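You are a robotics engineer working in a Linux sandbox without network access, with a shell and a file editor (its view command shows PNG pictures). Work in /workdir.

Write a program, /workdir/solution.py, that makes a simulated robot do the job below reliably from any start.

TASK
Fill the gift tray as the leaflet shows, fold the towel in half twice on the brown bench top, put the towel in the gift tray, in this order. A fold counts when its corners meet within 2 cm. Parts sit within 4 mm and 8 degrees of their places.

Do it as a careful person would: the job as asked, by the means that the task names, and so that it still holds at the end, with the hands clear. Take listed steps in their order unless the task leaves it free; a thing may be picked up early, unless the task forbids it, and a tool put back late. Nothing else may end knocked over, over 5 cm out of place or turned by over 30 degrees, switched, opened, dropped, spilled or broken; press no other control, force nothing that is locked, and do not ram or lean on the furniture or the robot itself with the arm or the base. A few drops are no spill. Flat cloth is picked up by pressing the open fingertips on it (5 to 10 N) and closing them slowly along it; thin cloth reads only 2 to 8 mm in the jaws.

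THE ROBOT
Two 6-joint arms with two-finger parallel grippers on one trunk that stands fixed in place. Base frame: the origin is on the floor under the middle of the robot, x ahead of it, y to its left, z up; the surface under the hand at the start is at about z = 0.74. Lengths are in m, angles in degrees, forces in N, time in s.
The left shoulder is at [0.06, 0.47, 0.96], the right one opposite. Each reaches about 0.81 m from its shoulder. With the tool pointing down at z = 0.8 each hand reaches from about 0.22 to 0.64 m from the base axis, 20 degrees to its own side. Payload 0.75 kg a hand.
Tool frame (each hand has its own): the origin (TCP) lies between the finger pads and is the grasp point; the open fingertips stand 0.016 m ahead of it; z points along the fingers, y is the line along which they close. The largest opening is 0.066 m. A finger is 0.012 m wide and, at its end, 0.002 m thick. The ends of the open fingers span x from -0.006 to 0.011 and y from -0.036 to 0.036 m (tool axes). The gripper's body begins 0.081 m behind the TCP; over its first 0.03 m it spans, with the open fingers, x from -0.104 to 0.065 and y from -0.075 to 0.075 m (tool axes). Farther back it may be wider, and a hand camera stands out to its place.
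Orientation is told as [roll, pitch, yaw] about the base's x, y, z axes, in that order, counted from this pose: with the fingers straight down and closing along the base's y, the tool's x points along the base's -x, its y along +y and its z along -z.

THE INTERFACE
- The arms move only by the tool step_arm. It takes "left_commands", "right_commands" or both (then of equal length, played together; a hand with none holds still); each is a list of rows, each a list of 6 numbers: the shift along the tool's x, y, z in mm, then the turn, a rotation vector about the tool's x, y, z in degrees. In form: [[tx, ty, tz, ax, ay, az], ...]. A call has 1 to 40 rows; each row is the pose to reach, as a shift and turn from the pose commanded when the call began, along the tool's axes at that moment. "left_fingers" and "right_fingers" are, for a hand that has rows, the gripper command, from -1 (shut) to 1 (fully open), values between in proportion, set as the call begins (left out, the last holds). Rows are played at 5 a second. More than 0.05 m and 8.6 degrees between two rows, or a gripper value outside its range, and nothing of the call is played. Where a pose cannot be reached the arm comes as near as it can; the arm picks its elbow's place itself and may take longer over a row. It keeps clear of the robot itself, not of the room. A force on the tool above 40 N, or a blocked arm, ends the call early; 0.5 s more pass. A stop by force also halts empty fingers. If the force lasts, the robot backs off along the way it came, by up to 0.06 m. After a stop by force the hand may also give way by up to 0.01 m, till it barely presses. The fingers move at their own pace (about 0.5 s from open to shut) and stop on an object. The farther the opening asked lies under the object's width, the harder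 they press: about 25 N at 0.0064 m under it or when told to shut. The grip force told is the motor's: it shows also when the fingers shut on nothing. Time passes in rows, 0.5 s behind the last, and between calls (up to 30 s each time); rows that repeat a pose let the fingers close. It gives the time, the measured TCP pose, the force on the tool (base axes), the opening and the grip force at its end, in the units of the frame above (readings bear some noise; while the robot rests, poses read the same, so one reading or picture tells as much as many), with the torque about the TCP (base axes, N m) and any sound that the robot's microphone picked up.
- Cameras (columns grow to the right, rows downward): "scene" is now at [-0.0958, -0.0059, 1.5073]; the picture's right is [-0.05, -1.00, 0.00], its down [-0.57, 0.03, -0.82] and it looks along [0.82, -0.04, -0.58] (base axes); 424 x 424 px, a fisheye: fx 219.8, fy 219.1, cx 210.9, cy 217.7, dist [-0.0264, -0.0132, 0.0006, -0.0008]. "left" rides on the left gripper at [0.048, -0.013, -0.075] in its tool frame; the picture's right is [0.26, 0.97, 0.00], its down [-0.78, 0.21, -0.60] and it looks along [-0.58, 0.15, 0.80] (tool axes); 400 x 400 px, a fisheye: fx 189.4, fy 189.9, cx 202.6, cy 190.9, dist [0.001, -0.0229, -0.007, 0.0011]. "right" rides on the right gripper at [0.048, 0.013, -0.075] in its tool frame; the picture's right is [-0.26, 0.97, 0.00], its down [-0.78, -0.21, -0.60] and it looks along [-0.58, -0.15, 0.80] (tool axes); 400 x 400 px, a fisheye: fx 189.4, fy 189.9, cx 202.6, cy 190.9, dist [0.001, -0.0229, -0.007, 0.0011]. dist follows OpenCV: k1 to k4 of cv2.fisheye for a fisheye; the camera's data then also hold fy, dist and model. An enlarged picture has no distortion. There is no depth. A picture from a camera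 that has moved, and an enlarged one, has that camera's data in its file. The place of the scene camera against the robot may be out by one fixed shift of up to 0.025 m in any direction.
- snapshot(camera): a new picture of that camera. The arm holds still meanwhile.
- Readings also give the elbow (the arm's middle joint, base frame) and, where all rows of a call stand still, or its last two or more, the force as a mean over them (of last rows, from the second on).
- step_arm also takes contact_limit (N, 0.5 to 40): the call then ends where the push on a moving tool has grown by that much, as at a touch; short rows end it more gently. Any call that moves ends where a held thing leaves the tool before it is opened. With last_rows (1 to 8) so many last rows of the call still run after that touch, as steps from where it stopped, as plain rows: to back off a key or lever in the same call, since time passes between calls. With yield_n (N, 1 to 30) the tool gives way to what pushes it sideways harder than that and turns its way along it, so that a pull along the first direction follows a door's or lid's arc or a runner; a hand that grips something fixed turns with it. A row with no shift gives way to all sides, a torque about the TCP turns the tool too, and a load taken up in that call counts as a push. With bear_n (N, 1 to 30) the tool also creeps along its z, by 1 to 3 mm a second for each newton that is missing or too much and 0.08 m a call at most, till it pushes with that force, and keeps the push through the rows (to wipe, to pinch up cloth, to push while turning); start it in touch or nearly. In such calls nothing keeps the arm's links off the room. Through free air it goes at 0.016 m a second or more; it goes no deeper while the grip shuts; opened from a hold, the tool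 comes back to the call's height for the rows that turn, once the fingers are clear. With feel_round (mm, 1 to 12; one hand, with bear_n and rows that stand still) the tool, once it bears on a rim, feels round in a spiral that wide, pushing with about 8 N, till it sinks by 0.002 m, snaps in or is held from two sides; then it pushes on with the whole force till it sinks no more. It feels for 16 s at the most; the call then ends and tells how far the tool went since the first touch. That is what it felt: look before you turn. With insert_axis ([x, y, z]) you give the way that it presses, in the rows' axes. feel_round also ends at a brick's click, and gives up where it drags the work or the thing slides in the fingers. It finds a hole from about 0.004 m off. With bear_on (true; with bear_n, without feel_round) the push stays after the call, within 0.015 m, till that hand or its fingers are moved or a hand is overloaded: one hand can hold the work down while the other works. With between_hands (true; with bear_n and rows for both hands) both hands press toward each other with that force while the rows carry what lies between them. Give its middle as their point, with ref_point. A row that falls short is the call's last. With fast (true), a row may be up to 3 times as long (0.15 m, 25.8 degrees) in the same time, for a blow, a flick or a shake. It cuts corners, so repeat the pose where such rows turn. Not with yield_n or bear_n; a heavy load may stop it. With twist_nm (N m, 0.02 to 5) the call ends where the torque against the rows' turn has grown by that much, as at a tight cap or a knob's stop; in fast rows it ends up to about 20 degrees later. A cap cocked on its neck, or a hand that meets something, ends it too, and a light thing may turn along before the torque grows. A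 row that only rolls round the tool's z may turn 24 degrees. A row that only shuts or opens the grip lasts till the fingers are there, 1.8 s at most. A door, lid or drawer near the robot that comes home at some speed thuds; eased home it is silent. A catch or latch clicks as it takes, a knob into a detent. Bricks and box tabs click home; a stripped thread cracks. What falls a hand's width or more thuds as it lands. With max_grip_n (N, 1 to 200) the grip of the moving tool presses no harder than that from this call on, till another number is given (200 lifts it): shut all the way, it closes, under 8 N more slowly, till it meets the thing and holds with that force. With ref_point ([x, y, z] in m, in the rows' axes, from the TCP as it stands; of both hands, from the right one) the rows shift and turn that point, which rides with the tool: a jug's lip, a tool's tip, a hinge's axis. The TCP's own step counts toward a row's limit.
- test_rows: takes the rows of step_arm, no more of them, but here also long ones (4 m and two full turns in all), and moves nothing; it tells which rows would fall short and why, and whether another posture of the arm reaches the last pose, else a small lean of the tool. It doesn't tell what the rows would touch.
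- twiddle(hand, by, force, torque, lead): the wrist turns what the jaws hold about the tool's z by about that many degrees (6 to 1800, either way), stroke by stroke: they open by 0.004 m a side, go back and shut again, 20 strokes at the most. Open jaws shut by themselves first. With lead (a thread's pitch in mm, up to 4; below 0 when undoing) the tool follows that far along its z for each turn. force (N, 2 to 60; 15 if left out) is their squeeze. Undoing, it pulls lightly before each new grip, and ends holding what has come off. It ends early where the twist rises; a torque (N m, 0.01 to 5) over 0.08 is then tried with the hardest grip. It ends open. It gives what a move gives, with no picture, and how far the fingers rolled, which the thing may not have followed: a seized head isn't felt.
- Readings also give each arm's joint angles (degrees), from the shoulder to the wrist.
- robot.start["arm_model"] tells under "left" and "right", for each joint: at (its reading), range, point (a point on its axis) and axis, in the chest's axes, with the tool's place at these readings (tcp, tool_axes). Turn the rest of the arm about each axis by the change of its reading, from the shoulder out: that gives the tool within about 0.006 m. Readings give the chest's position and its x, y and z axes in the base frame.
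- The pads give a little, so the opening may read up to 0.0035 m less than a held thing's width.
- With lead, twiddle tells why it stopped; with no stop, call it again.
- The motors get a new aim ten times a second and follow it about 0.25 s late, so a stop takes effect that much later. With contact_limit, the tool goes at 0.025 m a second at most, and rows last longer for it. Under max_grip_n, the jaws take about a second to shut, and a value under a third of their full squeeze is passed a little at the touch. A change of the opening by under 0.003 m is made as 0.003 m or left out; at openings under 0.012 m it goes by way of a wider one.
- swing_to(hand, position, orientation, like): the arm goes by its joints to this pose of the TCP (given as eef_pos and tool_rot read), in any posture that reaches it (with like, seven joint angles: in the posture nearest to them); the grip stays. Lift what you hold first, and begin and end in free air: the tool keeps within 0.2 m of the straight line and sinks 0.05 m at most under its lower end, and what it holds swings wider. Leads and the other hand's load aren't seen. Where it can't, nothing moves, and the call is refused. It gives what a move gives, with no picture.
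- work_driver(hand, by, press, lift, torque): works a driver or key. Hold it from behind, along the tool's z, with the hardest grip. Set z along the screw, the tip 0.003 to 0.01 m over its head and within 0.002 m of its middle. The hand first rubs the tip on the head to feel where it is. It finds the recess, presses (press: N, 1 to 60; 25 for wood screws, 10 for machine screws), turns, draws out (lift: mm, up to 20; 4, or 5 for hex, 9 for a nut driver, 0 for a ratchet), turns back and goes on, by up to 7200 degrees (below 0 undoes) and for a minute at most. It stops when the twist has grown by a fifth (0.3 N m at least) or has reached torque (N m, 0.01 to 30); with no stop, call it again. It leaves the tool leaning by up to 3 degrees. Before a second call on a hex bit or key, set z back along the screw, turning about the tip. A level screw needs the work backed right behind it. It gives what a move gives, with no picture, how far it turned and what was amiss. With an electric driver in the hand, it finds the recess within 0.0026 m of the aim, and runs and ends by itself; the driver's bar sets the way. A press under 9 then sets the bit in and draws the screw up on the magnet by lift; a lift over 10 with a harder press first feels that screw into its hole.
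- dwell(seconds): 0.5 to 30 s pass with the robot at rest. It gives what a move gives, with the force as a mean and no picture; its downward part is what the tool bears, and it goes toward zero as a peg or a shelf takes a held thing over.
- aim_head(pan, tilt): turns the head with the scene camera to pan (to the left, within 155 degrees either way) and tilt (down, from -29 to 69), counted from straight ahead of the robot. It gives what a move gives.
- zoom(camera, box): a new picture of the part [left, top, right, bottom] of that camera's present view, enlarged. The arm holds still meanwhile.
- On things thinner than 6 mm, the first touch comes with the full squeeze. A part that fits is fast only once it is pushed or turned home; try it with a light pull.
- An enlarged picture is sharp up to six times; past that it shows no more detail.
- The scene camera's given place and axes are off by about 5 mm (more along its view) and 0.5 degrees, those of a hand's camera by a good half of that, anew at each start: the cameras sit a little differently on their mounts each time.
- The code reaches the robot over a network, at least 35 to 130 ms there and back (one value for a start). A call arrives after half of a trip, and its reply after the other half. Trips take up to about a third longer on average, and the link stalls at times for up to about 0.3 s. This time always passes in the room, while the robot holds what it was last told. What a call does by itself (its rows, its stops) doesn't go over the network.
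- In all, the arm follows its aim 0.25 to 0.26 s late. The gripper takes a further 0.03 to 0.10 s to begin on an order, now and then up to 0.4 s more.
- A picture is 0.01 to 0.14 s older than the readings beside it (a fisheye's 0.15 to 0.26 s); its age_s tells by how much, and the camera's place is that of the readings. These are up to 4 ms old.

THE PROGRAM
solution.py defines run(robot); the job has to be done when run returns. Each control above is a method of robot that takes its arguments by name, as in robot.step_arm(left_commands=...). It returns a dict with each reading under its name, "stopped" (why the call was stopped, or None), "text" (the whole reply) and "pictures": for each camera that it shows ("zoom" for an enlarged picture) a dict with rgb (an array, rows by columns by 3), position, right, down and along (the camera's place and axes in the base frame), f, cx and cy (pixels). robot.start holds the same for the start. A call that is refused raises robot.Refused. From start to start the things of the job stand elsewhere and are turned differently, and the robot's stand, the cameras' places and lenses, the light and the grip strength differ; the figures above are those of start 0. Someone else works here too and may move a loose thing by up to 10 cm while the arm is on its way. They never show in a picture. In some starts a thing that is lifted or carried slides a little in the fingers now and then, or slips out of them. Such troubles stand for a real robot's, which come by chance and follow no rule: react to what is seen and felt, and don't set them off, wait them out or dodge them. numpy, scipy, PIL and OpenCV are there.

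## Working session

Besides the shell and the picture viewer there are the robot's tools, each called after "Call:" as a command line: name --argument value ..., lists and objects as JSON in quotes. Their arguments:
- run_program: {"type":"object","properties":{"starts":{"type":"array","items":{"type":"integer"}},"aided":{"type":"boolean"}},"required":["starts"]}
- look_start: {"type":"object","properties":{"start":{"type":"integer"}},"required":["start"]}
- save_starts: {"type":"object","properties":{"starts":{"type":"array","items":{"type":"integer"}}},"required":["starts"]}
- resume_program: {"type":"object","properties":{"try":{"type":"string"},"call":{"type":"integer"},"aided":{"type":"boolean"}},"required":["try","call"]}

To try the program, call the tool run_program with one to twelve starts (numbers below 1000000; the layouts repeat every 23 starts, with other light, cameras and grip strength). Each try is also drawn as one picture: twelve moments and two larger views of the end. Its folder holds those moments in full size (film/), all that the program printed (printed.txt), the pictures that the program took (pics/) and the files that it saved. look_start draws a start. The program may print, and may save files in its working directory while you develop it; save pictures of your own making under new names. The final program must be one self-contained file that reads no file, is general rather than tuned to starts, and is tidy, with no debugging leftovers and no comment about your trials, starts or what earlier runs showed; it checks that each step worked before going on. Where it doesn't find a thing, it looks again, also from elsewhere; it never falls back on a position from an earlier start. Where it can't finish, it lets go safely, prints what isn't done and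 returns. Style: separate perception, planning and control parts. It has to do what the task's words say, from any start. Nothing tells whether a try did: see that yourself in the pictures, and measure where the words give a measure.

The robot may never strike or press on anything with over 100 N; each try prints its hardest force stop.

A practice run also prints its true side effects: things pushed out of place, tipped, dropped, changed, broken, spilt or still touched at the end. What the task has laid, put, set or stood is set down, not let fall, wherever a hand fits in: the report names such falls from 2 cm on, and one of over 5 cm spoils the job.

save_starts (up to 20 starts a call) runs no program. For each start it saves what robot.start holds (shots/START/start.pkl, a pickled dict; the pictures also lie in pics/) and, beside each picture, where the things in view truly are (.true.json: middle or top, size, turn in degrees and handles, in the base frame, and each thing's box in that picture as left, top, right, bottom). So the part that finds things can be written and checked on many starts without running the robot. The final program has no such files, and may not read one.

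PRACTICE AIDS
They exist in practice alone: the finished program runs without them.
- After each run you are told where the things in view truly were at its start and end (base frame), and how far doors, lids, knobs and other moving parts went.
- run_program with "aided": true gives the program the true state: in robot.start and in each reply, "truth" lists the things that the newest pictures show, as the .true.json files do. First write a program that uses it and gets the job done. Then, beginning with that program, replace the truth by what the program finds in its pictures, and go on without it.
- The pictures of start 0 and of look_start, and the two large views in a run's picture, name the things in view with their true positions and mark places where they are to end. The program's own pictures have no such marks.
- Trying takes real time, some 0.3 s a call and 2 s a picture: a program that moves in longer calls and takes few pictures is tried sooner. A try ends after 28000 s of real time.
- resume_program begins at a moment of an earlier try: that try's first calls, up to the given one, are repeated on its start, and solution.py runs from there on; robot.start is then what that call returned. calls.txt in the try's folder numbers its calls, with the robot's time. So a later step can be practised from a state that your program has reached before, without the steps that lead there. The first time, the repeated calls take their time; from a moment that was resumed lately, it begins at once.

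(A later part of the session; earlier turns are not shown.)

View /workdir/view/a.png

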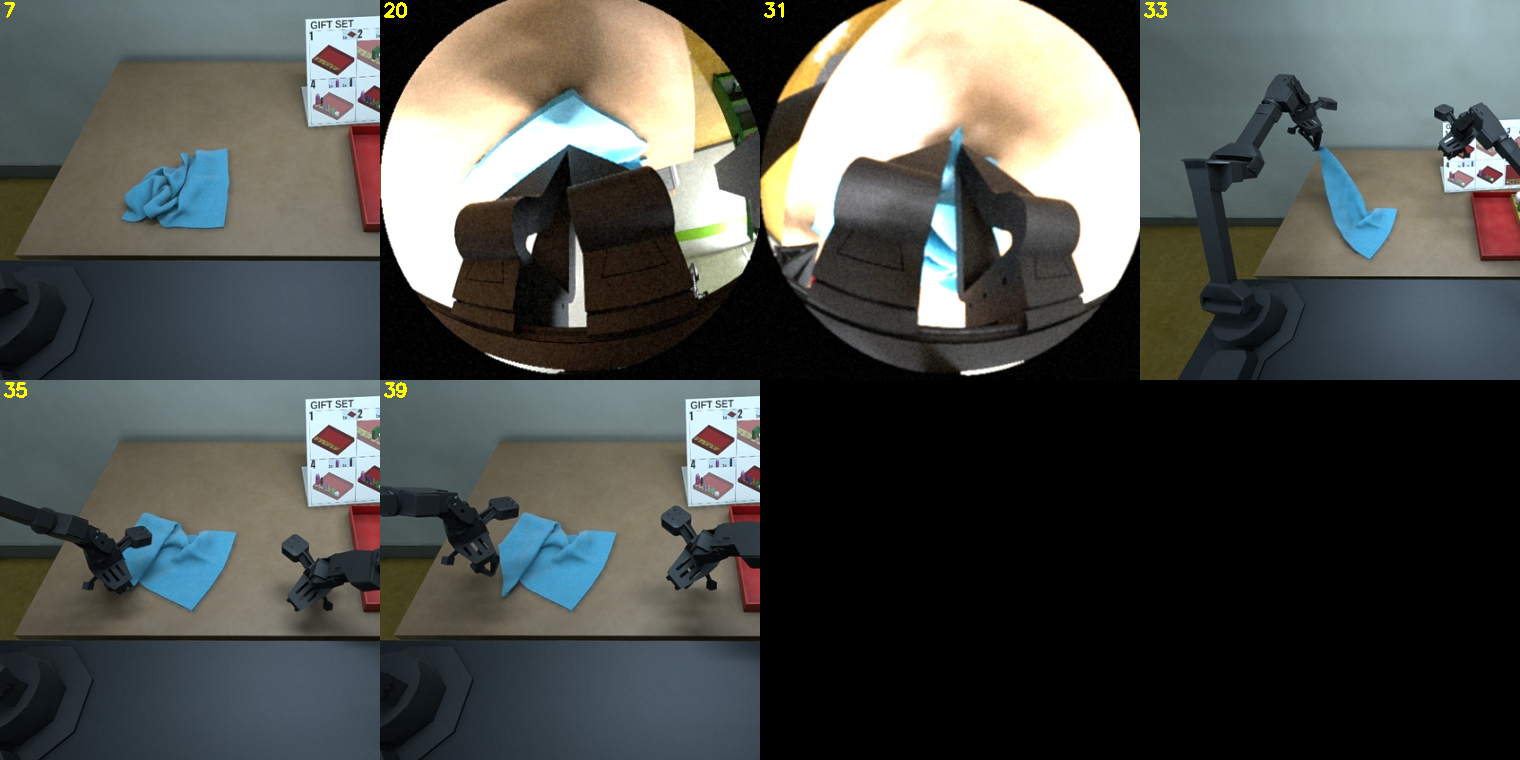

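```bash
cd /workdir && cat src/30_perception.py src/35_calibration.py
```

```text
# ======================================================================================
# Perception: pictures, colours and model fitting
# ======================================================================================

BENCH_COLOUR = np.array([1.22, 1.0, 0.78], np.float32)
BENCH_SPOTS = np.array(list(itertools.product(np.arange(0.30, 0.74, 0.01),
                                              np.arange(-0.48, 0.53, 0.01), [BENCH_Z])))

# colour: (hue, its full and its vanishing tolerance, where its saturation begins and is full)
HUES = {"red": (0, 10, 17, 0.30, 0.45), "yellow": (42, 13, 20, 0.46, 0.58),
        "green": (125, 30, 50, 0.15, 0.30), "purple": (270, 14, 22, 0.25, 0.40),
        "orange": (34, 14, 20, 0.52, 0.68), "pink": (312, 20, 28, 0.10, 0.22),
        "blue": (193, 22, 40, 0.12, 0.30), "brown": (28, 12, 20, 0.14, 0.22),
        "cream": (45, 12, 20, 0.18, 0.30)}


def sample(image, points):
    points = np.asarray(points, np.float32)
    return cv2.remap(image, points[..., 0], points[..., 1], cv2.INTER_LINEAR,
                     borderMode=cv2.BORDER_CONSTANT)


def running_mean(profiles, offset):
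    """The mean over a short stretch that lies `offset` steps further along each profile."""
    size = abs(offset) + 3
    kernel = np.zeros((1, 2 * size + 1), np.float32)
    kernel[0, size + offset - 2:size + offset + 3] = 0.2
    return cv2.filter2D(profiles, -1, kernel, borderType=cv2.BORDER_REPLICATE)


def disc(radius):
    return cv2.getStructuringElement(cv2.MORPH_ELLIPSE, (2 * int(radius) + 1,) * 2)


def reported_pose(picture):
    axes = np.array([picture["right"], picture["down"], picture["along"]], float).T
    return frame(picture["position"], Rotation.from_matrix(axes).as_matrix())


class View:
    """A picture with its lens and the believed pose of its camera. The bench has brightness 1."""

    def __init__(self, picture, pose, balance=None):
        self.pose, self.reported = pose, reported_pose(picture)
        self.focal = np.array([picture["f"], picture.get("fy", picture["f"])], float)
        self.centre = np.array([picture["cx"], picture["cy"]], float)
        self.lens = np.array(picture["dist"]) if picture.get("model") == "fisheye" else None
        raw = cv2.GaussianBlur(np.asarray(picture["rgb"], np.float32), (0, 0), 0.7)
        self.size = np.array(raw.shape[1::-1])
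        self.open = np.ones(raw.shape[:2], np.float32)
        if self.lens is not None:
            rows, columns = np.indices(raw.shape[:2])
            self.open[np.hypot(columns - self.centre[0], rows - self.centre[1])
                      > 0.96 * self.focal[0]] = 0.0
        self.balance = self._bench_colour(raw, balance)
        self.rgb = raw * (BENCH_COLOUR / self.balance)
        self.light = cv2.GaussianBlur((np.asarray(picture["rgb"], np.float32)
                                       * (BENCH_COLOUR / self.balance)) ** 2.2, (0, 0), 0.7)
        self._colours = {}

    def _bench_colour(self, raw, known):
        at = self.project(BENCH_SPOTS)[None]
        seen = sample(raw, at)[0][sample(self.open, at)[0] > 0.99]
        r, g, b = (seen + 1.0).T
        seen = seen[(g > 35) & (r > 0.98 * g) & (r < 1.45 * g) & (b > 0.62 * g) & (b < 0.93 * g)]
        if len(seen) > (10 if known is None else 150):
            measured = np.median(seen, axis=0)
            return measured if known is None else known * measured[1] / known[1]
        return BENCH_COLOUR * float(np.median(raw)) if known is None else known

    @property
    def eye(self):
        return self.pose[:3, 3]

    def pixels(self, local):
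        """Pixels of points given in the camera's frame; those behind it land far outside."""
        flat, depth = local[..., :2], local[..., 2:]
        if self.lens is None:
            return self.centre + self.focal * flat / np.maximum(depth, 1e-4)
        radius = np.maximum(np.linalg.norm(flat, axis=-1, keepdims=True), 1e-9)
        angle = np.arctan2(radius, depth)
        bend = 1.0 + np.polyval([*self.lens[::-1], 0.0], np.minimum(angle, 1.2) ** 2)
        return self.centre + self.focal * flat / radius * angle * bend

    def project(self, points):
        return self.pixels(apply(inverse(self.pose), points))

    def rays(self, pixels):
        flat = (np.asarray(pixels, float) - self.centre) / self.focal
        if self.lens is None:
            local = np.concatenate([flat, np.ones_like(flat[..., :1])], -1)
        else:
            bent = angle = np.maximum(np.linalg.norm(flat, axis=-1, keepdims=True), 1e-9)
            for _ in range(6):
                angle = bent / (1.0 + np.polyval([*self.lens[::-1], 0.0], angle ** 2))
            local = np.concatenate([flat / bent * np.sin(angle), np.cos(angle)], -1)
        return unit(local) @ self.pose[:3, :3].T

    def on_level(self, pixels, z):
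        """Where the pixels' rays meet the level plane at height z."""
        rays = self.rays(pixels)
        return self.eye + rays * (z - self.eye[2]) / np.minimum(rays[..., 2:], -1e-3)

    def colour(self, name):
        """For each pixel, from 0 to 1, how well it has the named colour."""
        if name not in self._colours:
            hue, saturation, value = cv2.split(cv2.cvtColor(self.rgb, cv2.COLOR_RGB2HSV))
            if name == "white":
                match = ramp(saturation, 0.27, 0.17) * ramp(value, 0.45, 0.7)
            elif name == "paper":
                match = ramp(saturation, 0.27, 0.17) * ramp(value, 1.5, 2.0)
            elif name == "black":
                match = ramp(value, 0.80, 0.55) * ramp(value * saturation, 0.22, 0.12)
            else:
                middle, near, far, faint, full = HUES[name]
                match = (ramp(np.abs(wrap(hue - middle, 360.0)), far, near)
                         * ramp(saturation, faint, full) * ramp(value, 0.15, 0.3))
            self._colours[name] = match.astype(np.float32)
        return self._colours[name]

    def cover(self, pieces, margin=0):
        """The mask of convex pieces, given as points in the base frame."""
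        mask = np.zeros(self.open.shape, np.uint8)
        for piece in pieces:
            local = apply(inverse(self.pose), piece)
            if self.lens is not None and len(piece) < 20:
                local = np.vstack([local, *((a + b) / 2 for a, b in
                                            itertools.combinations(local, 2))])
            local = local[unit(local)[:, 2] > 0.1]
            if len(local) > 2:
                cv2.fillConvexPoly(mask, cv2.convexHull(np.int32(self.pixels(local) * 4)), 1,
                                   shift=2)
        return (cv2.dilate(mask, disc(margin)) if margin >= 1 else mask) > 0

    def without(self, pieces, angle):
        """This view with the pieces masked out, by a margin of `angle` radians."""
        other = copy.copy(self)
        other.open = self.open * ~self.cover(pieces, angle * self.focal[0])
        return other


@dataclass
class Fit:
    """A model's pose as fitted to pictures."""
    pose: np.ndarray
    values: np.ndarray
    information: np.ndarray
    matched: int
    expected: int

    @property
    def support(self):
        return self.matched / max(self.expected, 1)


def placed(model, pose):
    return [apply(pose, piece) for piece in model.pieces]


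def search_pose(view, model, place, spread, seed=0):
    """Coarse alignment by colour: the values for `place` whose patches agree best."""
    rng = np.random.default_rng(seed)
    to_camera = inverse(view.pose)
    middle = np.zeros(len(spread))
    patches = model.patches(apply(inverse(place(middle)), view.eye))
    maps = {name: cv2.GaussianBlur((view.colour(name) - 0.4) * view.open, (0, 0), 1.2)
            for name, _, _ in patches}
    scatter = np.eye(len(spread))
    for count in (400, 200, 120, 120):
        trials = np.vstack([middle, middle + rng.normal(size=(count, len(spread))) @ scatter])
        poses = np.array([to_camera @ place(trial * spread) for trial in trials])
        score = -0.004 * np.sum(trials ** 2, axis=1)
        total = sum(np.abs(weights).sum() for _, _, weights in patches)
        for name, points, weights in patches:
            local = points @ poses[:, :3, :3].transpose(0, 2, 1) + poses[:, None, :3, 3]
            score = score + 4 * sample(maps[name], view.pixels(local)) @ weights / total
        best = trials[np.argsort(-score)[:max(12, count // 14)]]
        middle = best[0]
        scatter = np.linalg.cholesky(np.cov(best.T) + 0.003 * np.eye(len(spread))).T
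    return middle * spread


def match_edges(view, model, pose, reach):
    """Looks across each modelled edge for the real one, up to `reach` pixels away.

    Returns the matched model points, the pixels found, the normals, and how many were in sight.
    """
    edges = model.edges(apply(inverse(pose), view.eye))
    at, ahead, inside = (view.project(apply(pose, edges.points + 1e-4 * step))
                         for step in (0.0, edges.along, edges.inward))
    normal = unit((ahead - at)[:, ::-1] * [-1.0, 1.0])
    normal *= np.sign(np.sum(normal * (inside - at), axis=1))[:, None]
    seen = sample(view.open, at[None])[0] > 0.99 if len(at) else np.zeros(0, bool)
    if not seen.any():
        return edges.points[seen], at[seen], normal[seen], 0
    edges, at, normal = edges.subset(seen), at[seen], normal[seen]
    steps = np.arange(-reach - 4.0, reach + 4.01, 0.5)
    lines = at[:, None] + steps[:, None] * normal[:, None]
    strength = cv2.GaussianBlur(model.contrast(view, lines, edges.kind).astype(np.float32),
                                (7, 1), 1.2)
    before, here, after = strength[:, :-2], strength[:, 1:-1], strength[:, 2:]
    peak = (here >= before) & (here > after) & (here > 0.02) & (np.abs(steps[1:-1]) <= reach)
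    peak &= sample(view.open, lines[:, 1:-1]) > 0.99
    merit = np.sqrt(np.maximum(here, 0.0)) * peak * np.exp(-0.6 * (steps[1:-1] / reach) ** 2)
    found = peak.any(1)
    rows, best = np.flatnonzero(found), np.argmax(merit, axis=1)[found]
    a, b, c = before[rows, best], here[rows, best], after[rows, best]
    offset = steps[best + 1] + 0.25 * (a - c) / np.minimum(a - 2 * b + c, -1e-9)
    return edges.points[found], at[found] + offset[:, None] * normal[found], normal[found], len(at)


def fit_pose(views, model, place, spread, start=None, reaches=(8, 5, 3, 2.5)):
    """Fits the values of `place` (a function that gives a pose) to the model's edges.

    The values are expected near 0, within `spread`. `reaches` are pixels of a hand's fisheye.
    """
    spread = np.asarray(spread, float)
    values = np.zeros(len(spread)) if start is None else np.array(start, float)
    scales = [min(2.0, np.sqrt(view.focal[0] / 190.0)) for view in views]
    information, errors, expected = np.zeros((len(spread),) * 2), np.zeros(0), 0
    for reach in reaches:
        matches = [match_edges(view, model, place(values), reach * scale)
                   for view, scale in zip(views, scales)]
        expected = sum(match[3] for match in matches)

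        def misses(trial):
            pose = place(trial)
            return np.concatenate([
                np.sum((view.project(apply(pose, points)) - pixels) * normals, axis=1) / scale
                for view, scale, (points, pixels, normals, _) in zip(views, scales, matches)])

        errors = misses(values)
        slopes = np.array([(misses(values + step) - errors) / 1e-3
                           for step in np.diag(spread) * 1e-3]).T
        change = np.zeros(len(spread))
        for softness in (reach / 2, reach / 3, reach / 4, reach / 5, reach / 5):
            weights = 1.0 / (1.0 + ((errors + slopes @ change) / softness) ** 2) / (1 + softness) ** 2
            information = slopes.T @ (slopes * weights[:, None])
            change = -np.linalg.solve(information + np.eye(len(spread)),
                                      slopes.T @ (weights * errors) + values / spread)
        values = values + change * spread
        errors = errors + slopes @ change
    return Fit(place(values), values, information / np.outer(spread, spread),
               int(np.sum(np.abs(errors) < 0.9)), expected)


def shows_colour(view, part, pose):
    """Whether the view has the part's colour where the part would be at this pose."""
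    cover = view.cover(placed(part, pose)) & (view.open > 0)
    return cover.sum() > 20 and view.colour(part.colour)[cover].mean() > 0.3


def blobs(view, colour):
    """The patches of a colour as (area, middle pixel), largest first."""
    mask = np.uint8(view.colour(colour) * view.open > 0.5)
    mask = cv2.morphologyEx(cv2.morphologyEx(mask, cv2.MORPH_CLOSE, disc(1)),
                            cv2.MORPH_OPEN, disc(1 + view.focal[0] // 500))
    _, _, stats, middles = cv2.connectedComponentsWithStats(mask)
    return sorted(zip(stats[1:, cv2.CC_STAT_AREA], middles[1:]), key=lambda blob: -blob[0])


def standing_at(pose):
    """A `place` that slides and turns a pose on the bench."""
    return lambda v: nudged(pose, [v[0], v[1], 0.0, 0.0, 0.0, v[2]])


def swaying(pose, eye):
    """A `place` that moves a pose as an error of the camera at `eye` would."""
    relative = shifted(pose, -eye)
    return lambda v: frame(eye + v[:3], rotation(v[3:])) @ relative


def spot_bench_edge(view):
    """The x from which on the bench top is in sight: floor and stand are darker."""
    xs = np.arange(0.15, 0.34, 0.004)
    grid = np.array([[(x, y, BENCH_Z) for y in np.arange(-0.4, 0.4, 0.02)] for x in xs])
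    brightness = np.median(sample(view.rgb[..., 0], view.project(grid)), axis=1)
    return float(xs[np.argmax(np.gradient(brightness))])


def spot_tray(view):
    """The tray's rough pose from its colours, or None."""
    patches = blobs(view, "red")
    if not patches:
        return None
    middle = view.on_level(patches[0][1], BENCH_Z + 0.02) * [1.0, 1.0, 0.0] + BENCH_Z * UP
    best = None
    for yaw in np.radians(np.arange(0, 360, 45)):
        place = standing_at(frame(middle - 0.02 * heading(yaw), about_z(yaw)))
        spread = np.array([0.025, 0.025, 0.3])
        fit = fit_pose([view], TRAY, place, spread, search_pose(view, TRAY, place, spread), (4, 3))
        if best is None or fit.matched > best.matched:
            best = fit
    return best.pose


def sight_tray(views, guess, shift, turn):
    """Fits the tray freely, for a camera that may be off by `shift` and `turn`; or None."""
    place = swaying(guess, views[0].eye)
    spread = np.repeat([shift, turn], 3)
    fit = fit_pose(views, TRAY, place, spread, reaches=(6, 4, 3, 2.5, 2.5))
    for seed in range(4):
        if fit.support > 0.82:
            break
        other = fit_pose(views, TRAY, place, spread,
                         search_pose(views[0], TRAY, place, spread, seed), (10, 8, 6, 4, 3, 2.5, 2.5))
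        fit = max(fit, other, key=lambda each: each.matched)
    return fit if fit.support > 0.66 and fit.matched > 50 else None


def spot_leaflet(view):
    """The pose of the leaflet's sheet, or None."""
    spread = np.array([0.05, 0.08, 0.12])
    fits = []
    for y in np.arange(-0.45, 0.2, 0.15):
        place = standing_at(frame([0.72, y, BENCH_Z], about_y(LEAFLET.LEAN)))
        fits.append(fit_pose([view], LEAFLET, place, spread,
                             search_pose(view, LEAFLET, place, spread), (6, 4, 3)))
    best = max(fits, key=lambda fit: fit.matched)
    return best.pose if best.support > 0.4 else None


def column_scores(view, part, spots):
    """How much the view looks as if the part stood at each spot, whatever its turn."""
    ahead = unit((spots - view.eye) * [1.0, 1.0, 0.0])
    axes = np.stack([ahead, np.cross(UP, ahead), np.broadcast_to(UP, ahead.shape)], 1)
    heights = np.linspace(0.08, 0.95, 5) * part.height
    core, beyond = 0.5 * part.half.min(), part.radius + 0.006
    inside = [(0.0, side * core, z) for z in heights for side in (-1, 1)]
    outside = [(0.0, side * beyond, z) for z in heights[::2] for side in (-1, 1)]
    outside += [(beyond, 0.0, part.height), (-beyond, 0.0, 0.0)] * 2
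    colour = view.colour(part.colour) * view.open
    scores = np.zeros(len(spots))
    for at in range(0, len(spots), 20000):
        some = slice(at, at + 20000)
        seen = sample(colour, view.project(spots[some, None] + np.array(inside + outside)
                                           @ axes[some]))
        scores[some] = seen[:, :len(inside)].mean(1) - seen[:, len(inside):].mean(1)
    return scores


def fit_standing(view, part, guess, turns=(0.0,)):
    """Fits a part that stands on the bench near `guess`, trying these turns."""
    spread = [0.01, 0.01, 1e-6 if part.round else 0.5]
    fits = [fit_pose([view], part, standing_at(guess), spread, [0.0, 0.0, turn], (5, 4, 3, 2.5, 2.5))
            for turn in (turns[:1] if part.round else turns)]
    return max(fits, key=lambda fit: fit.support)


def spot_standing(view, part, spots):
    """The best fit of a part standing at one of the spots, or None."""
    scores = column_scores(view, part, spots)
    best = None
    for _ in range(3):
        top = np.argmax(scores)
        if scores[top] < 0.3 or best is not None and best.support > 0.7:
            break
        fit = fit_standing(view, part, frame(spots[top]), np.radians(np.arange(-75, 90, 30)))
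        if best is None or fit.support > best.support:
            best = fit
        scores[np.linalg.norm(spots - spots[top], axis=1) < 0.02] = 0.0
    return best if best is not None and best.support > 0.4 and best.matched > 20 else None


# ======================================================================================
# Perception: where the arms and cameras truly are
# ======================================================================================

class Calibration:
    """The errors of both arms and all cameras, found from their views of the tray."""

    # joint offsets, shift of the arm's base, shift and turn of its camera
    ARM_SPREAD = np.r_[np.radians([1.5, 1.0, 1.0, 3.0, 3.0, 3.0]), [0.006] * 3,
                       [0.003, 0.003, 0.004], np.radians([0.3] * 3)]
    SCENE_SPREAD = np.r_[[0.015] * 3, np.radians([0.5] * 3)]
    SPREADS = {"left": ARM_SPREAD, "right": ARM_SPREAD, "scene": SCENE_SPREAD,
               "tray": np.array([0.05, 0.05, 0.2])}
    VIEW_ERROR = np.r_[[0.0007] * 3, np.radians([0.15] * 3)]
    POSTURES = np.radians([[0, 20, 100, 0, 60, 0], [50, 40, 70, 0, 60, 50]])

    def __init__(self, mounts):
        self.mounts = mounts
        self.errors = {name: np.zeros(len(spread)) for name, spread in self.SPREADS.items()}
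        self.sightings = []
        self.tray_guess = None

    def tool(self, hand, joints):
        """The true tool pose at these joint readings."""
        error = self.errors[hand]
        return shifted(CHAINS[hand].forward(joints + error[:6]), error[6:9])

    def joints(self, hand, tool):
        """The joint readings at this true tool pose."""
        error = self.errors[hand]
        return CHAINS[hand].backward(shifted(tool, -error[6:9])) - error[:6]

    def mount(self, hand):
        return nudged(self.mounts[hand], self.errors[hand][9:])

    def camera(self, name, reported):
        """The true pose of a camera whose pose is reported so."""
        if name == "scene":
            return nudged(reported, self.errors[name])
        joints = CHAINS[name].backward(reported @ inverse(self.mounts[name]))
        return self.tool(name, joints) @ self.mount(name)

    @property
    def tray(self):
        return standing_at(self.tray_guess)(self.errors["tray"])

    def restart(self, tray_guess):
        self.sightings, self.tray_guess = [], tray_guess
        self.errors["tray"] = np.zeros(3)

    def add(self, camera, view, fit):
        """Takes in a free fit of the tray (see sight_tray) to a camera's view."""
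        doubt = 4 * np.linalg.inv(fit.information + np.eye(6)) + np.diag(self.VIEW_ERROR ** 2)
        self.sightings.append((camera, view.reported, inverse(fit.pose) @ view.pose,
                               np.linalg.inv(np.linalg.cholesky(doubt))))
        names = ["tray", *{sighting[0]: None for sighting in self.sightings}]
        spread = np.concatenate([self.SPREADS[name] for name in names])
        cuts = np.cumsum([len(self.SPREADS[name]) for name in names])[:-1]

        def misses(scaled):
            self.errors.update(zip(names, np.split(scaled * spread, cuts)))
            seen = [weight @ difference(self.camera(name, reported), self.tray @ relative)
                    for name, reported, relative, weight in self.sightings]
            tips = [(self.tool(hand, q) - CHAINS[hand].forward(q))[:3, 3] / 0.007
                    for hand in HANDS if hand in names for q in self.POSTURES]
            return np.concatenate([scaled, *tips, *(miss / (1 + miss @ miss / 40) ** 0.25
                                                    for miss in seen)])

        start = np.concatenate([self.errors[name] for name in names]) / spread
        misses(least_squares(misses, start, max_nfev=6).x)
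```

```bash
cd /workdir && cat src/50_planning.py src/65_looking.py
```

```text
# ======================================================================================
# Planning: free space, grasps and paths
# ======================================================================================

GRIP_POINT = np.array([0.003, 0.0, 0.004])
AMPLE = 0.085
ROW_STEP, ROW_TURN = 0.03, np.radians(7.0)
PARKED = {hand: frame([0.28, 0.62 * SIDE[hand], 1.06], TOOL_DOWN) for hand in HANDS}


class Room:
    """What stands on the bench, and how far an arm stays from it."""

    def __init__(self, calibration):
        self.calibration = calibration
        self.poses = {}

    def changed(self, poses):
        """This room with some things moved, or gone where their pose is None."""
        room = Room(self.calibration)
        room.poses = {thing: pose for thing, pose in {**self.poses, **poses}.items()
                      if pose is not None}
        return room

    def gap(self, points, without=()):
        """The least distance from the things, the bench, the robot's stand and the next table."""
        x, y, z = points.T
        return min(self.thing_gap(points, without), z.min() - BENCH_Z,
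                   np.maximum(x - 0.17, z - 0.80).min(), np.maximum(y + 0.72, z - 0.95).min())

    def thing_gap(self, points, without=()):
        """The least distance of the points from the things on the bench, AMPLE at the most."""
        gap = AMPLE
        for thing, pose in self.poses.items():
            if thing in without:
                continue
            low, high = apply(pose, thing.bounds).min(0), apply(pose, thing.bounds).max(0)
            near = points[np.all((points > low - AMPLE) & (points < high + AMPLE), axis=1)]
            if len(near):
                gap = min(gap, thing.distance(apply(inverse(pose), near)).min())
        return float(gap)

    def reach(self, hand, tool):
        """How far the joints stay from their limits at this tool pose, in radians."""
        return CHAINS[hand].margin(self.calibration.joints(hand, tool))

    def arm_gap(self, hand, joints, shape, without=()):
        """The gap of an arm whose tool carries the points `shape`."""
        elbow, wrist, _ = CHAINS[hand].links(joints)
        tool = self.calibration.tool(hand, joints)
        spine = np.vstack([between(elbow, wrist, 6), between(wrist, apply(tool, [0, 0, -0.12]), 3)])
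        return min(self.gap(apply(tool, shape), without), self.gap(spine, without) - WRIST_RADIUS)


def eased(count):
    """Shares of a way for `count` rows that start and end gently."""
    share = np.arange(1, count + 1) / count
    return share - 0.6 * np.sin(2 * np.pi * share) / (2 * np.pi)


def joint_line(hand, start, end, step=ROW_STEP):
    """Rows of joint angles that sweep from one posture to another."""
    poses = [CHAINS[hand].forward(start + share * (end - start)) for share in np.linspace(0, 1, 9)]
    moves = np.array([difference(b, a) for a, b in itertools.pairwise(poses)])
    count = 8 * 1.6 * max(np.linalg.norm(moves[:, :3], axis=1).max() / (1.4 * step),
                          np.linalg.norm(moves[:, 3:], axis=1).max() / ROW_TURN)
    return [start + share * (end - start) for share in eased(max(1, int(np.ceil(count))))]


def pose_line(start, end, step=ROW_STEP):
    """Tool poses along the straight line from one to another."""
    change = difference(end, start)
    count = 1.6 * max(np.linalg.norm(change[:3]) / (1.4 * step), np.linalg.norm(change[3:]) / ROW_TURN)
    return [nudged(start, share * change) for share in eased(max(1, int(np.ceil(count))))]


def plan_travel(room, hand, start, end, shape, without=()):
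    """Rows of joint angles from one posture to another that keep clear of things, or None."""
    chain = CHAINS[hand]

    def raised(joints, lift, pull):
        pose = chain.forward(joints)
        inward = unit((chain.shoulder - pose[:3, 3]) * [1.0, 1.0, 0.0])
        return chain.limited(chain.backward(shifted(pose, lift * UP + pull * inward)))

    def gap(joints):
        return room.arm_gap(hand, joints, shape, without)

    level = max(chain.forward(start)[2, 3], chain.forward(end)[2, 3])
    ends = gap(start), gap(end)
    best, best_lack = None, 0.008
    for lift, pull in ((None, 0.0), (0.0, 0.0), (0.04, 0.0), (0.08, 0.0), (0.08, 0.06),
                       (0.13, 0.03), (0.13, 0.12), (0.2, 0.1)):
        vias = [] if lift is None else [
            raised(joints, level + lift - chain.forward(joints)[2, 3], pull)
            for joints in (start, end)]
        rows = [row for a, b in itertools.pairwise([start, *vias, end])
                for row in joint_line(hand, a, b)]
        tips = np.array([chain.forward(row)[:3, 3] for row in rows])
        wanted = np.min([np.full(len(rows), 0.03)] + [
            least - 0.001 + 0.15 * np.linalg.norm(tips - chain.forward(joints)[:3, 3], axis=1)
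            for least, joints in zip(ends, (start, end))], axis=0)
        lack = max(need - gap(row) for need, row in zip(wanted, rows))
        if lack <= 0:
            return rows
        if lack < best_lack:
            best, best_lack = rows, lack
    return best


def plan_tray_views(room, hand, tray):
    """Tool poses, as different as may be, from which a hand's camera sees the tray."""
    middle = apply(tray, TRAY.middle)
    toward = bearing(middle - CHAINS[hand].shoulder)
    mount = room.calibration.mount(hand)
    sight = unit([-0.35, 0.08 * SIDE[hand], 0.93])
    wishes = ((0, 0, 0), (0, 5, 85), (0, 5, -85), (40, 30, -30), (-40, 30, 30), (0, 35, 0))
    if hand == "left":
        wishes = ((0, 30, 0), (0, 45, 60), (0, 45, -60), (-25, 20, 10))
    poses = []
    for swing, tilt, spin in np.radians(wishes):
        for distance, lean in itertools.product((0.27, 0.32, 0.38, 0.45, 0.53), (0.0, 0.2, 0.4)):
            axes = tool_axes(toward + swing, tilt + lean, spin)
            pose = frame(middle - axes @ (distance * sight + mount[:3, 3]), axes)
            joints = room.calibration.joints(hand, pose)
            if room.reach(hand, pose) > 0.1 and room.arm_gap(
                    hand, joints, gripper_points(FULL_OPENING)) > 0.039:
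                poses.append(pose)
                break
    return poses


@dataclass
class Transfer:
    """One way to carry a part. `grip` is the tool's pose in its frame as the jaws close."""
    part: Part
    hand: str
    grip: np.ndarray
    goal: np.ndarray
    cost: float
    final: bool = False


# The jaws' play on each side and the least gap from other things, when taking and when releasing.
TAKING, RELEASING = (0.010, 0.006), (0.0035, 0.003)
RELEASE_HEIGHT = 0.002


def squared(part, grip):
    """The grip once the closing jaws have turned a box to face them."""
    skew = 0.0 if part.round else wrap(bearing(grip[:3, 1]), np.pi / 2)
    return frame(axes=about_z(-skew)) @ grip


def gripped(part, grip):
    """The part's pose in the tool's frame once the jaws have shut at this grip."""
    held = inverse(squared(part, grip))
    return shifted(held, [0.0, -apply(held, grip[2, 3] * UP)[1], 0.0])


def grip_width(part, grip):
    between_jaws = part.cloud[part.cloud[:, 2] > grip[2, 3] - 0.018]
    return float(np.ptp(between_jaws @ grip[:3, 1]))


def open_for(part, grip, play):
    return round(min(FULL_OPENING, grip_width(part, grip) + 2 * play), 3)


def hover_height(part, pose, tool):
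    """How far over a grasp the fingertips are well above the part."""
    return max(0.04, apply(pose, part.cloud)[:, 2].max() + 0.035 - tool[2, 3])


def grasp_cost(room, hand, part, pose, grip, purpose):
    """The cost of lowering the hand to this grip on the part at `pose`; inf if it cannot."""
    play, least_gap = purpose
    tool = pose @ grip
    column = [shifted(tool, share * hover_height(part, pose, tool) * UP) for share in (0, 0.5, 1)]
    postures = [room.calibration.joints(hand, each) for each in column[::2]]
    reach = min(map(CHAINS[hand].margin, postures))
    if reach < np.radians(3.0):
        return np.inf
    shape = gripper_points(open_for(part, grip, play))
    if part.distance(apply(grip, shape)).min() < 0.002:
        return np.inf
    gap = AMPLE
    for each in column:
        gap = min(gap, room.gap(apply(each, shape), [part]))
        if gap < least_gap:
            return np.inf
    return (0.2 * (2 * least_gap / min(gap, 0.02)) ** 2 + 0.5 * ramp(reach, 0.35, 0.05)
            + 0.05 * postures[0][5] ** 2 + 0.1 * postures[0][3] ** 2)


def plan_transfer(room, hand, part, goals, tilts, skews=(0,)):
    """The cheapest way for a hand to take the part and stand it at one of the goals, or None."""
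    pose = room.poses[part]
    yaws = np.radians(np.arange(0, 360, 15) if part.round else
                      np.add.outer([0, 90, 180, 270], skews).ravel())
    best = None
    for tilt, height in itertools.product(np.radians(tilts), part.grips):
        cost = 1.5 * tilt ** 2 + 0.25 * (height > part.grips[0])
        if best is not None and cost + 0.1 > best.cost:
            continue
        grips = [frame(height * UP, tool_axes(yaw, tilt)) @ frame(-GRIP_POINT) for yaw in yaws]
        takes = [(grasp_cost(room, hand, part, pose, grip, TAKING)
                  + 12 * max(0.0, grip_width(part, grip) - 2 * part.half.min())
                  + 4 * np.linalg.norm(difference(squared(part, grip), grip)[3:]), grip)
                 for grip in grips if grip_width(part, grip) < FULL_OPENING - 0.01]
        takes = sorted((take for take in takes if take[0] < np.inf), key=lambda take: take[0])
        for take_cost, grip in takes[:1 if part.round else 4]:
            for goal, turn in itertools.product(goals, yaws if part.round else (0.0, np.pi)):
                goal = goal @ frame(axes=about_z(turn))
                total = cost + take_cost + grasp_cost(
                    room, hand, part, shifted(goal, RELEASE_HEIGHT * UP), squared(part, grip),
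                    RELEASING)
                if total < (np.inf if best is None else best.cost):
                    best = Transfer(part, hand, grip, goal, total)
    return best


def plan_insertion(room, part):
    """A transfer by the right hand straight into the part's pocket, or None."""
    seat = room.poses[TRAY] @ TRAY.seat(part)
    plan = plan_transfer(room, "right", part, [seat], (0, 10, -10, 20, -20, 30, 40))
    return plan and dataclasses.replace(plan, final=True)


def plan_relay(room, part, spots):
    """A transfer by either hand to a free spot from where the part is easy to insert, or None."""
    start = room.poses[part][:3, 3]
    post = np.array([0.03, 0.06, 0.09])[:, None] * UP
    crowding = np.array([AMPLE - room.thing_gap(spot + post, [part]) for spot in spots])
    spans = {hand: np.linalg.norm((spots - CHAINS[hand].shoulder)[:, :2], axis=1) for hand in HANDS}
    ways = np.linalg.norm(spots - start, axis=1)
    turns = np.radians([0] if part.round else [0, 30, 60, 90, 120, 150])
    plans = []
    for hand in HANDS:
        drawback = (12 * crowding + 0.5 * ways + 10.0 * (ways < 0.08)
                    + 8 * np.maximum(spans["right"] - 0.5, 0) + 4 * np.maximum(spans[hand] - 0.55, 0))
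        for _ in range(min(4, len(spots))):
            spot = spots[np.argmin(drawback)]
            drawback[np.linalg.norm(spots - spot, axis=1) < 0.06] += 100.0
            first = plan_transfer(room, hand, part, [frame(spot, about_z(turn)) for turn in turns],
                                  (0, 15, -15, 30, 40, 50, 60, 75, 90), (0, 12, -12, 24, -24))
            if first is None:
                continue
            second = plan_insertion(room.changed({part: first.goal}), part)
            if second:
                plans.append(dataclasses.replace(first, cost=first.cost + second.cost))
                break
    return min(plans, key=lambda plan: plan.cost, default=None)


def plan_delivery(room, plan, spots):
    """A new goal for a part in the hand: its pocket if that was meant, else a free spot; or None."""
    part, hand, grip = plan.part, plan.hand, squared(plan.part, plan.grip)
    yaws = np.radians(np.arange(0, 360, 15))
    seat = room.poses[TRAY] @ TRAY.seat(part)
    goals = [(seat @ frame(axes=about_z(yaw)), True) for yaw in yaws[::1 if part.round else 12]
             if plan.final]
    spans = np.linalg.norm((spots - CHAINS["right"].shoulder)[:, :2], axis=1)
    goals += [(frame(spot, about_z(yaw)), False)
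              for spot in spots[np.argsort(np.abs(spans - 0.45))[:200:8]] for yaw in yaws[::3]]
    plans = [Transfer(part, hand, grip, goal, 5.0 * (not final) + grasp_cost(
        room, hand, part, shifted(goal, RELEASE_HEIGHT * UP), grip, RELEASING), final)
        for goal, final in goals]
    return min((plan for plan in plans if plan.cost < np.inf), key=lambda plan: plan.cost,
               default=None)


def plan_next(room, waiting, spots):
    """The next transfer. Parts that will be hard to reach in their turn are moved closer first."""
    seats = {part: room.poses[TRAY] @ TRAY.seat(part) for part in waiting}
    later = {part: room.changed({other: seats[other] for other in waiting[:index]})
             for index, part in enumerate(waiting)}
    direct = {part: plan_insertion(later[part], part) for part in waiting}
    awkward = [part for part in waiting if direct[part] is None or direct[part].cost > 3.0]
    for part in awkward:
        relay = plan_relay(room, part, spots)
        if relay and (direct[part] is None or relay.cost < direct[part].cost - 0.5):
            return relay
    for part in awkward:
        if direct[part] or part is not waiting[0] and plan_relay(later[part], part, spots):
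            continue
        others = sorted((other for other in waiting if other is not part), key=lambda other:
                        np.linalg.norm((room.poses[other] - room.poses[part])[:3, 3]))
        for blockers in (*itertools.combinations(others[:4], 1), *itertools.combinations(others[:4], 2)):
            if plan_relay(room.changed(dict.fromkeys(blockers)), part, spots):
                for blocker in blockers:
                    if relay := plan_relay(room, blocker, spots):
                        return relay
    return direct[waiting[0]]


# ======================================================================================
# Control: using the cameras
# ======================================================================================

class Eyes:
    """Takes pictures and keeps the room up to date with what they show."""

    def __init__(self, robot, arms, room):
        self.robot, self.arms, self.room = robot, arms, room
        self.calibration = room.calibration
        self.lenses, self.balances = dict(robot.start["pictures"]), {}
        self.bench_edge = 0.2

    def _view(self, camera, picture):
        view = View(picture, self.calibration.camera(camera, reported_pose(picture)),
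                    self.balances.get(camera))
        pieces = []
        for hand in HANDS:
            joints, opening = self.arms.joints(hand), self.arms.opening(hand)
            tool = self.calibration.tool(hand, joints)
            if camera == hand:
                pieces += [apply(tool, piece) for piece in finger_pieces(opening)]
            elif camera == "scene":
                pieces += arm_pieces(hand, CHAINS[hand].backward(tool), opening)
        return view.without(pieces, 0.008 if camera == "scene" else 0.025)

    def glance(self, camera):
        """The camera's whole view, with the robot masked out."""
        picture = self.lenses[camera] = self.robot.snapshot(camera=camera)["pictures"][camera]
        view = self._view(camera, picture)
        self.balances.setdefault(camera, view.balance)
        return view

    def close_up(self, camera, points):
        """An enlarged view that holds these points."""
        pose = (self.calibration.camera(camera, reported_pose(self.lenses[camera]))
                if camera == "scene" else self.arms.tool(camera) @ self.calibration.mount(camera))
        wide = View(self.lenses[camera], pose)
        at = wide.project(points)
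        half = np.clip(np.ptp(at, axis=0).max() / 2 + 3, wide.size[0] / 12, wide.size[0] / 3.5)
        middle = np.clip((at.min(0) + at.max(0)) / 2, half, wide.size - half - 1)
        box = np.round(np.r_[middle - half, middle + half]).astype(int).tolist()
        return self._view(camera, self.robot.zoom(camera=camera, box=box)["pictures"]["zoom"])

    def past_parts(self, view, target=None, beyond=None):
        """The view without the parts, or without those that may hide the point `beyond`."""
        limit = np.inf if beyond is None else np.linalg.norm((beyond - view.eye)[:2])
        return view.without([piece for part in PARTS if part is not target and part in self.room.poses
                             and np.linalg.norm((self.room.poses[part][:3, 3] - view.eye)[:2]) < limit
                             for piece in placed(part, self.room.poses[part])], 0.004)

    def around(self, thing, margin):
        """Points that bound a thing and a margin round it."""
        corners = apply(self.room.poses[thing], thing.bounds)
        return np.vstack([corners + margin * way for way in circle(4)])

    def bench_spots(self, spacing):
        """Spots on the bench, outside the tray and in front of the leaflet."""
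        spots = np.array(list(itertools.product(np.arange(self.bench_edge, 0.86, spacing),
                                                np.arange(-0.68, 0.55, spacing), [BENCH_Z])))
        keep = np.any(np.abs(apply(inverse(self.room.poses[TRAY]), spots)[:, :2])
                      > TRAY.HALF + 0.005, axis=1)
        if LEAFLET in self.room.poses:
            keep &= LEAFLET.distance(apply(inverse(self.room.poses[LEAFLET]), spots)) > 0.008
        return spots[keep]

    def free_spots(self):
        """Spots where the scene camera sees bare bench all round."""
        view, spots = self.glance("scene"), self.bench_spots(0.02)
        ring = np.vstack([radius * circle(12) for radius in (0.02, 0.04, 0.055)])
        bare = sample(view.colour("brown") * view.open, view.project(spots[:, None] + ring))
        return spots[(bare.min(1) > 0.15) & (spots[:, 1] > -0.5)
                     & (spots[:, 0] > self.bench_edge + 0.055)]

    def find_tray(self):
        """Looks for the tray with the scene camera. Returns the close view and its free fit."""
        for _ in range(3):
            guess = spot_tray(self.past_parts(self.glance("scene")))
            if guess is not None:
                self.room.poses[TRAY] = guess
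                view = self.past_parts(self.close_up("scene", self.around(TRAY, 0.02)))
                fit = sight_tray([view], guess, 0.015, 0.015)
                if fit is not None:
                    self.room.poses[TRAY] = fit_pose([view], TRAY, standing_at(levelled(fit.pose)),
                                                     [0.01, 0.01, 0.03]).pose
                    return view, fit
        raise Setback("the gift tray is not to be seen")

    def follow_tray(self, view):
        """The tray's pose as a view shows it near its known place, or None."""
        known = self.room.poses[TRAY]
        fit = fit_pose([self.past_parts(view)], TRAY, lambda v: nudged(known, v),
                       [0.006, 0.006, 0.002, 0.005, 0.005, 0.02], reaches=(8, 5, 3, 2.5, 2.5))
        note("tray", fit.matched, fit.expected, 1000 * fit.values)
        if fit.support < 0.5 or fit.matched < 40:
            return None
        self.room.poses[TRAY] = levelled(fit.pose)
        return fit.pose

    def find_parts(self, view, parts, spots):
        """Looks for parts that stand at any of the spots. Returns those that it does not find."""
        for part in parts:
            self.room.poses.pop(part, None)
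        missing, seen = list(parts), view
        while missing:
            fits = {part: fit for part in missing if (fit := spot_standing(seen, part, spots))}
            if not fits:
                break
            best = max(fit.support for fit in fits.values())
            for part, fit in fits.items():
                if fit.support >= min(best, 0.7):
                    note("found", part.name, fit.matched, fit.expected, fit.pose[:2, 3] * 1000)
                    self.room.poses[part] = fit.pose
                    missing.remove(part)
            seen = self.past_parts(view)
        return missing

    def follow_part(self, view, part):
        """The pose, as a hand's camera sees it, of a part that stands near its known place; or None."""
        known = self.room.poses[part]
        view = self.past_parts(view, part, known[:3, 3])
        spread = np.array([0.005, 0.005, 0.003, 0.008, 0.008, 1e-6 if part.round else 0.08])

        def place(v):
            return nudged(known, v)

        fit = max((fit_pose([view], NearPart(part), place, spread, start, (8, 5, 4, 3, 2.5, 2.5))
                   for start in (None, search_pose(view, part, place, spread))),
                  key=lambda each: each.matched)
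        note("follow", part.name, fit.matched, fit.expected, 1000 * fit.values)
        if fit.support < 0.5 or fit.matched < 25 or not shows_colour(view, part, fit.pose):
            return None
        self.room.poses[part] = levelled(fit.pose)
        return fit.pose

    def held_pose(self, view, hand, part, expected, measured):
        """The pose of a held part in the tool's frame, or None.

        An `expected` pose that was `measured` stands unless the part has clearly slid.
        """
        tool, model = view.pose @ inverse(self.calibration.mount(hand)), NearPart(part)
        spread = np.array([0.002, 0.0015, 0.0015, 0.012, 0.012, 1e-6 if part.round else 0.04, 0.0])
        spread = spread * (0.2 if measured else 1.0) + [0, 0, 0, 0, 0, 0, 0.005]

        def place(v):
            return shifted(tool @ frame(v[:3], rotation(v[3:6])) @ expected, -v[6] * UP)

        fits = [fit_pose([view], model, place, spread, [0, 0, 0, 0, 0, 0, slide], (5, 4, 3, 2.5, 2.5))
                for slide in (0.0, 0.005, 0.01, 0.016)]
        best = max(fits, key=lambda fit: fit.support - 8 * abs(fit.values[6]))
        if measured and abs(best.values[6]) < 0.0015:
            best.pose = tool @ expected
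        note("held", part.name, [(f.matched, f.expected) for f in fits], 1000 * best.values)
        return inverse(tool) @ best.pose if best.support > 0.35 and best.matched > 20 else None

    def is_seated(self, view, part):
        """Whether the view shows the part in its pocket; None if too little of it is in sight."""
        seat = self.room.poses[TRAY] @ TRAY.seat(part)
        fit = fit_pose([self.past_parts(view, part, seat[:3, 3])], UpperPart(part),
                       lambda v: nudged(seat, v), [0.002, 0.002, 0.003, 0.03, 0.03, 0.03])
        note("seated", part.name, fit.matched, fit.expected, 1000 * fit.values)
        if fit.expected < 25:
            return None
        return fit.support > 0.45 and fit.values[2] < 0.007
```

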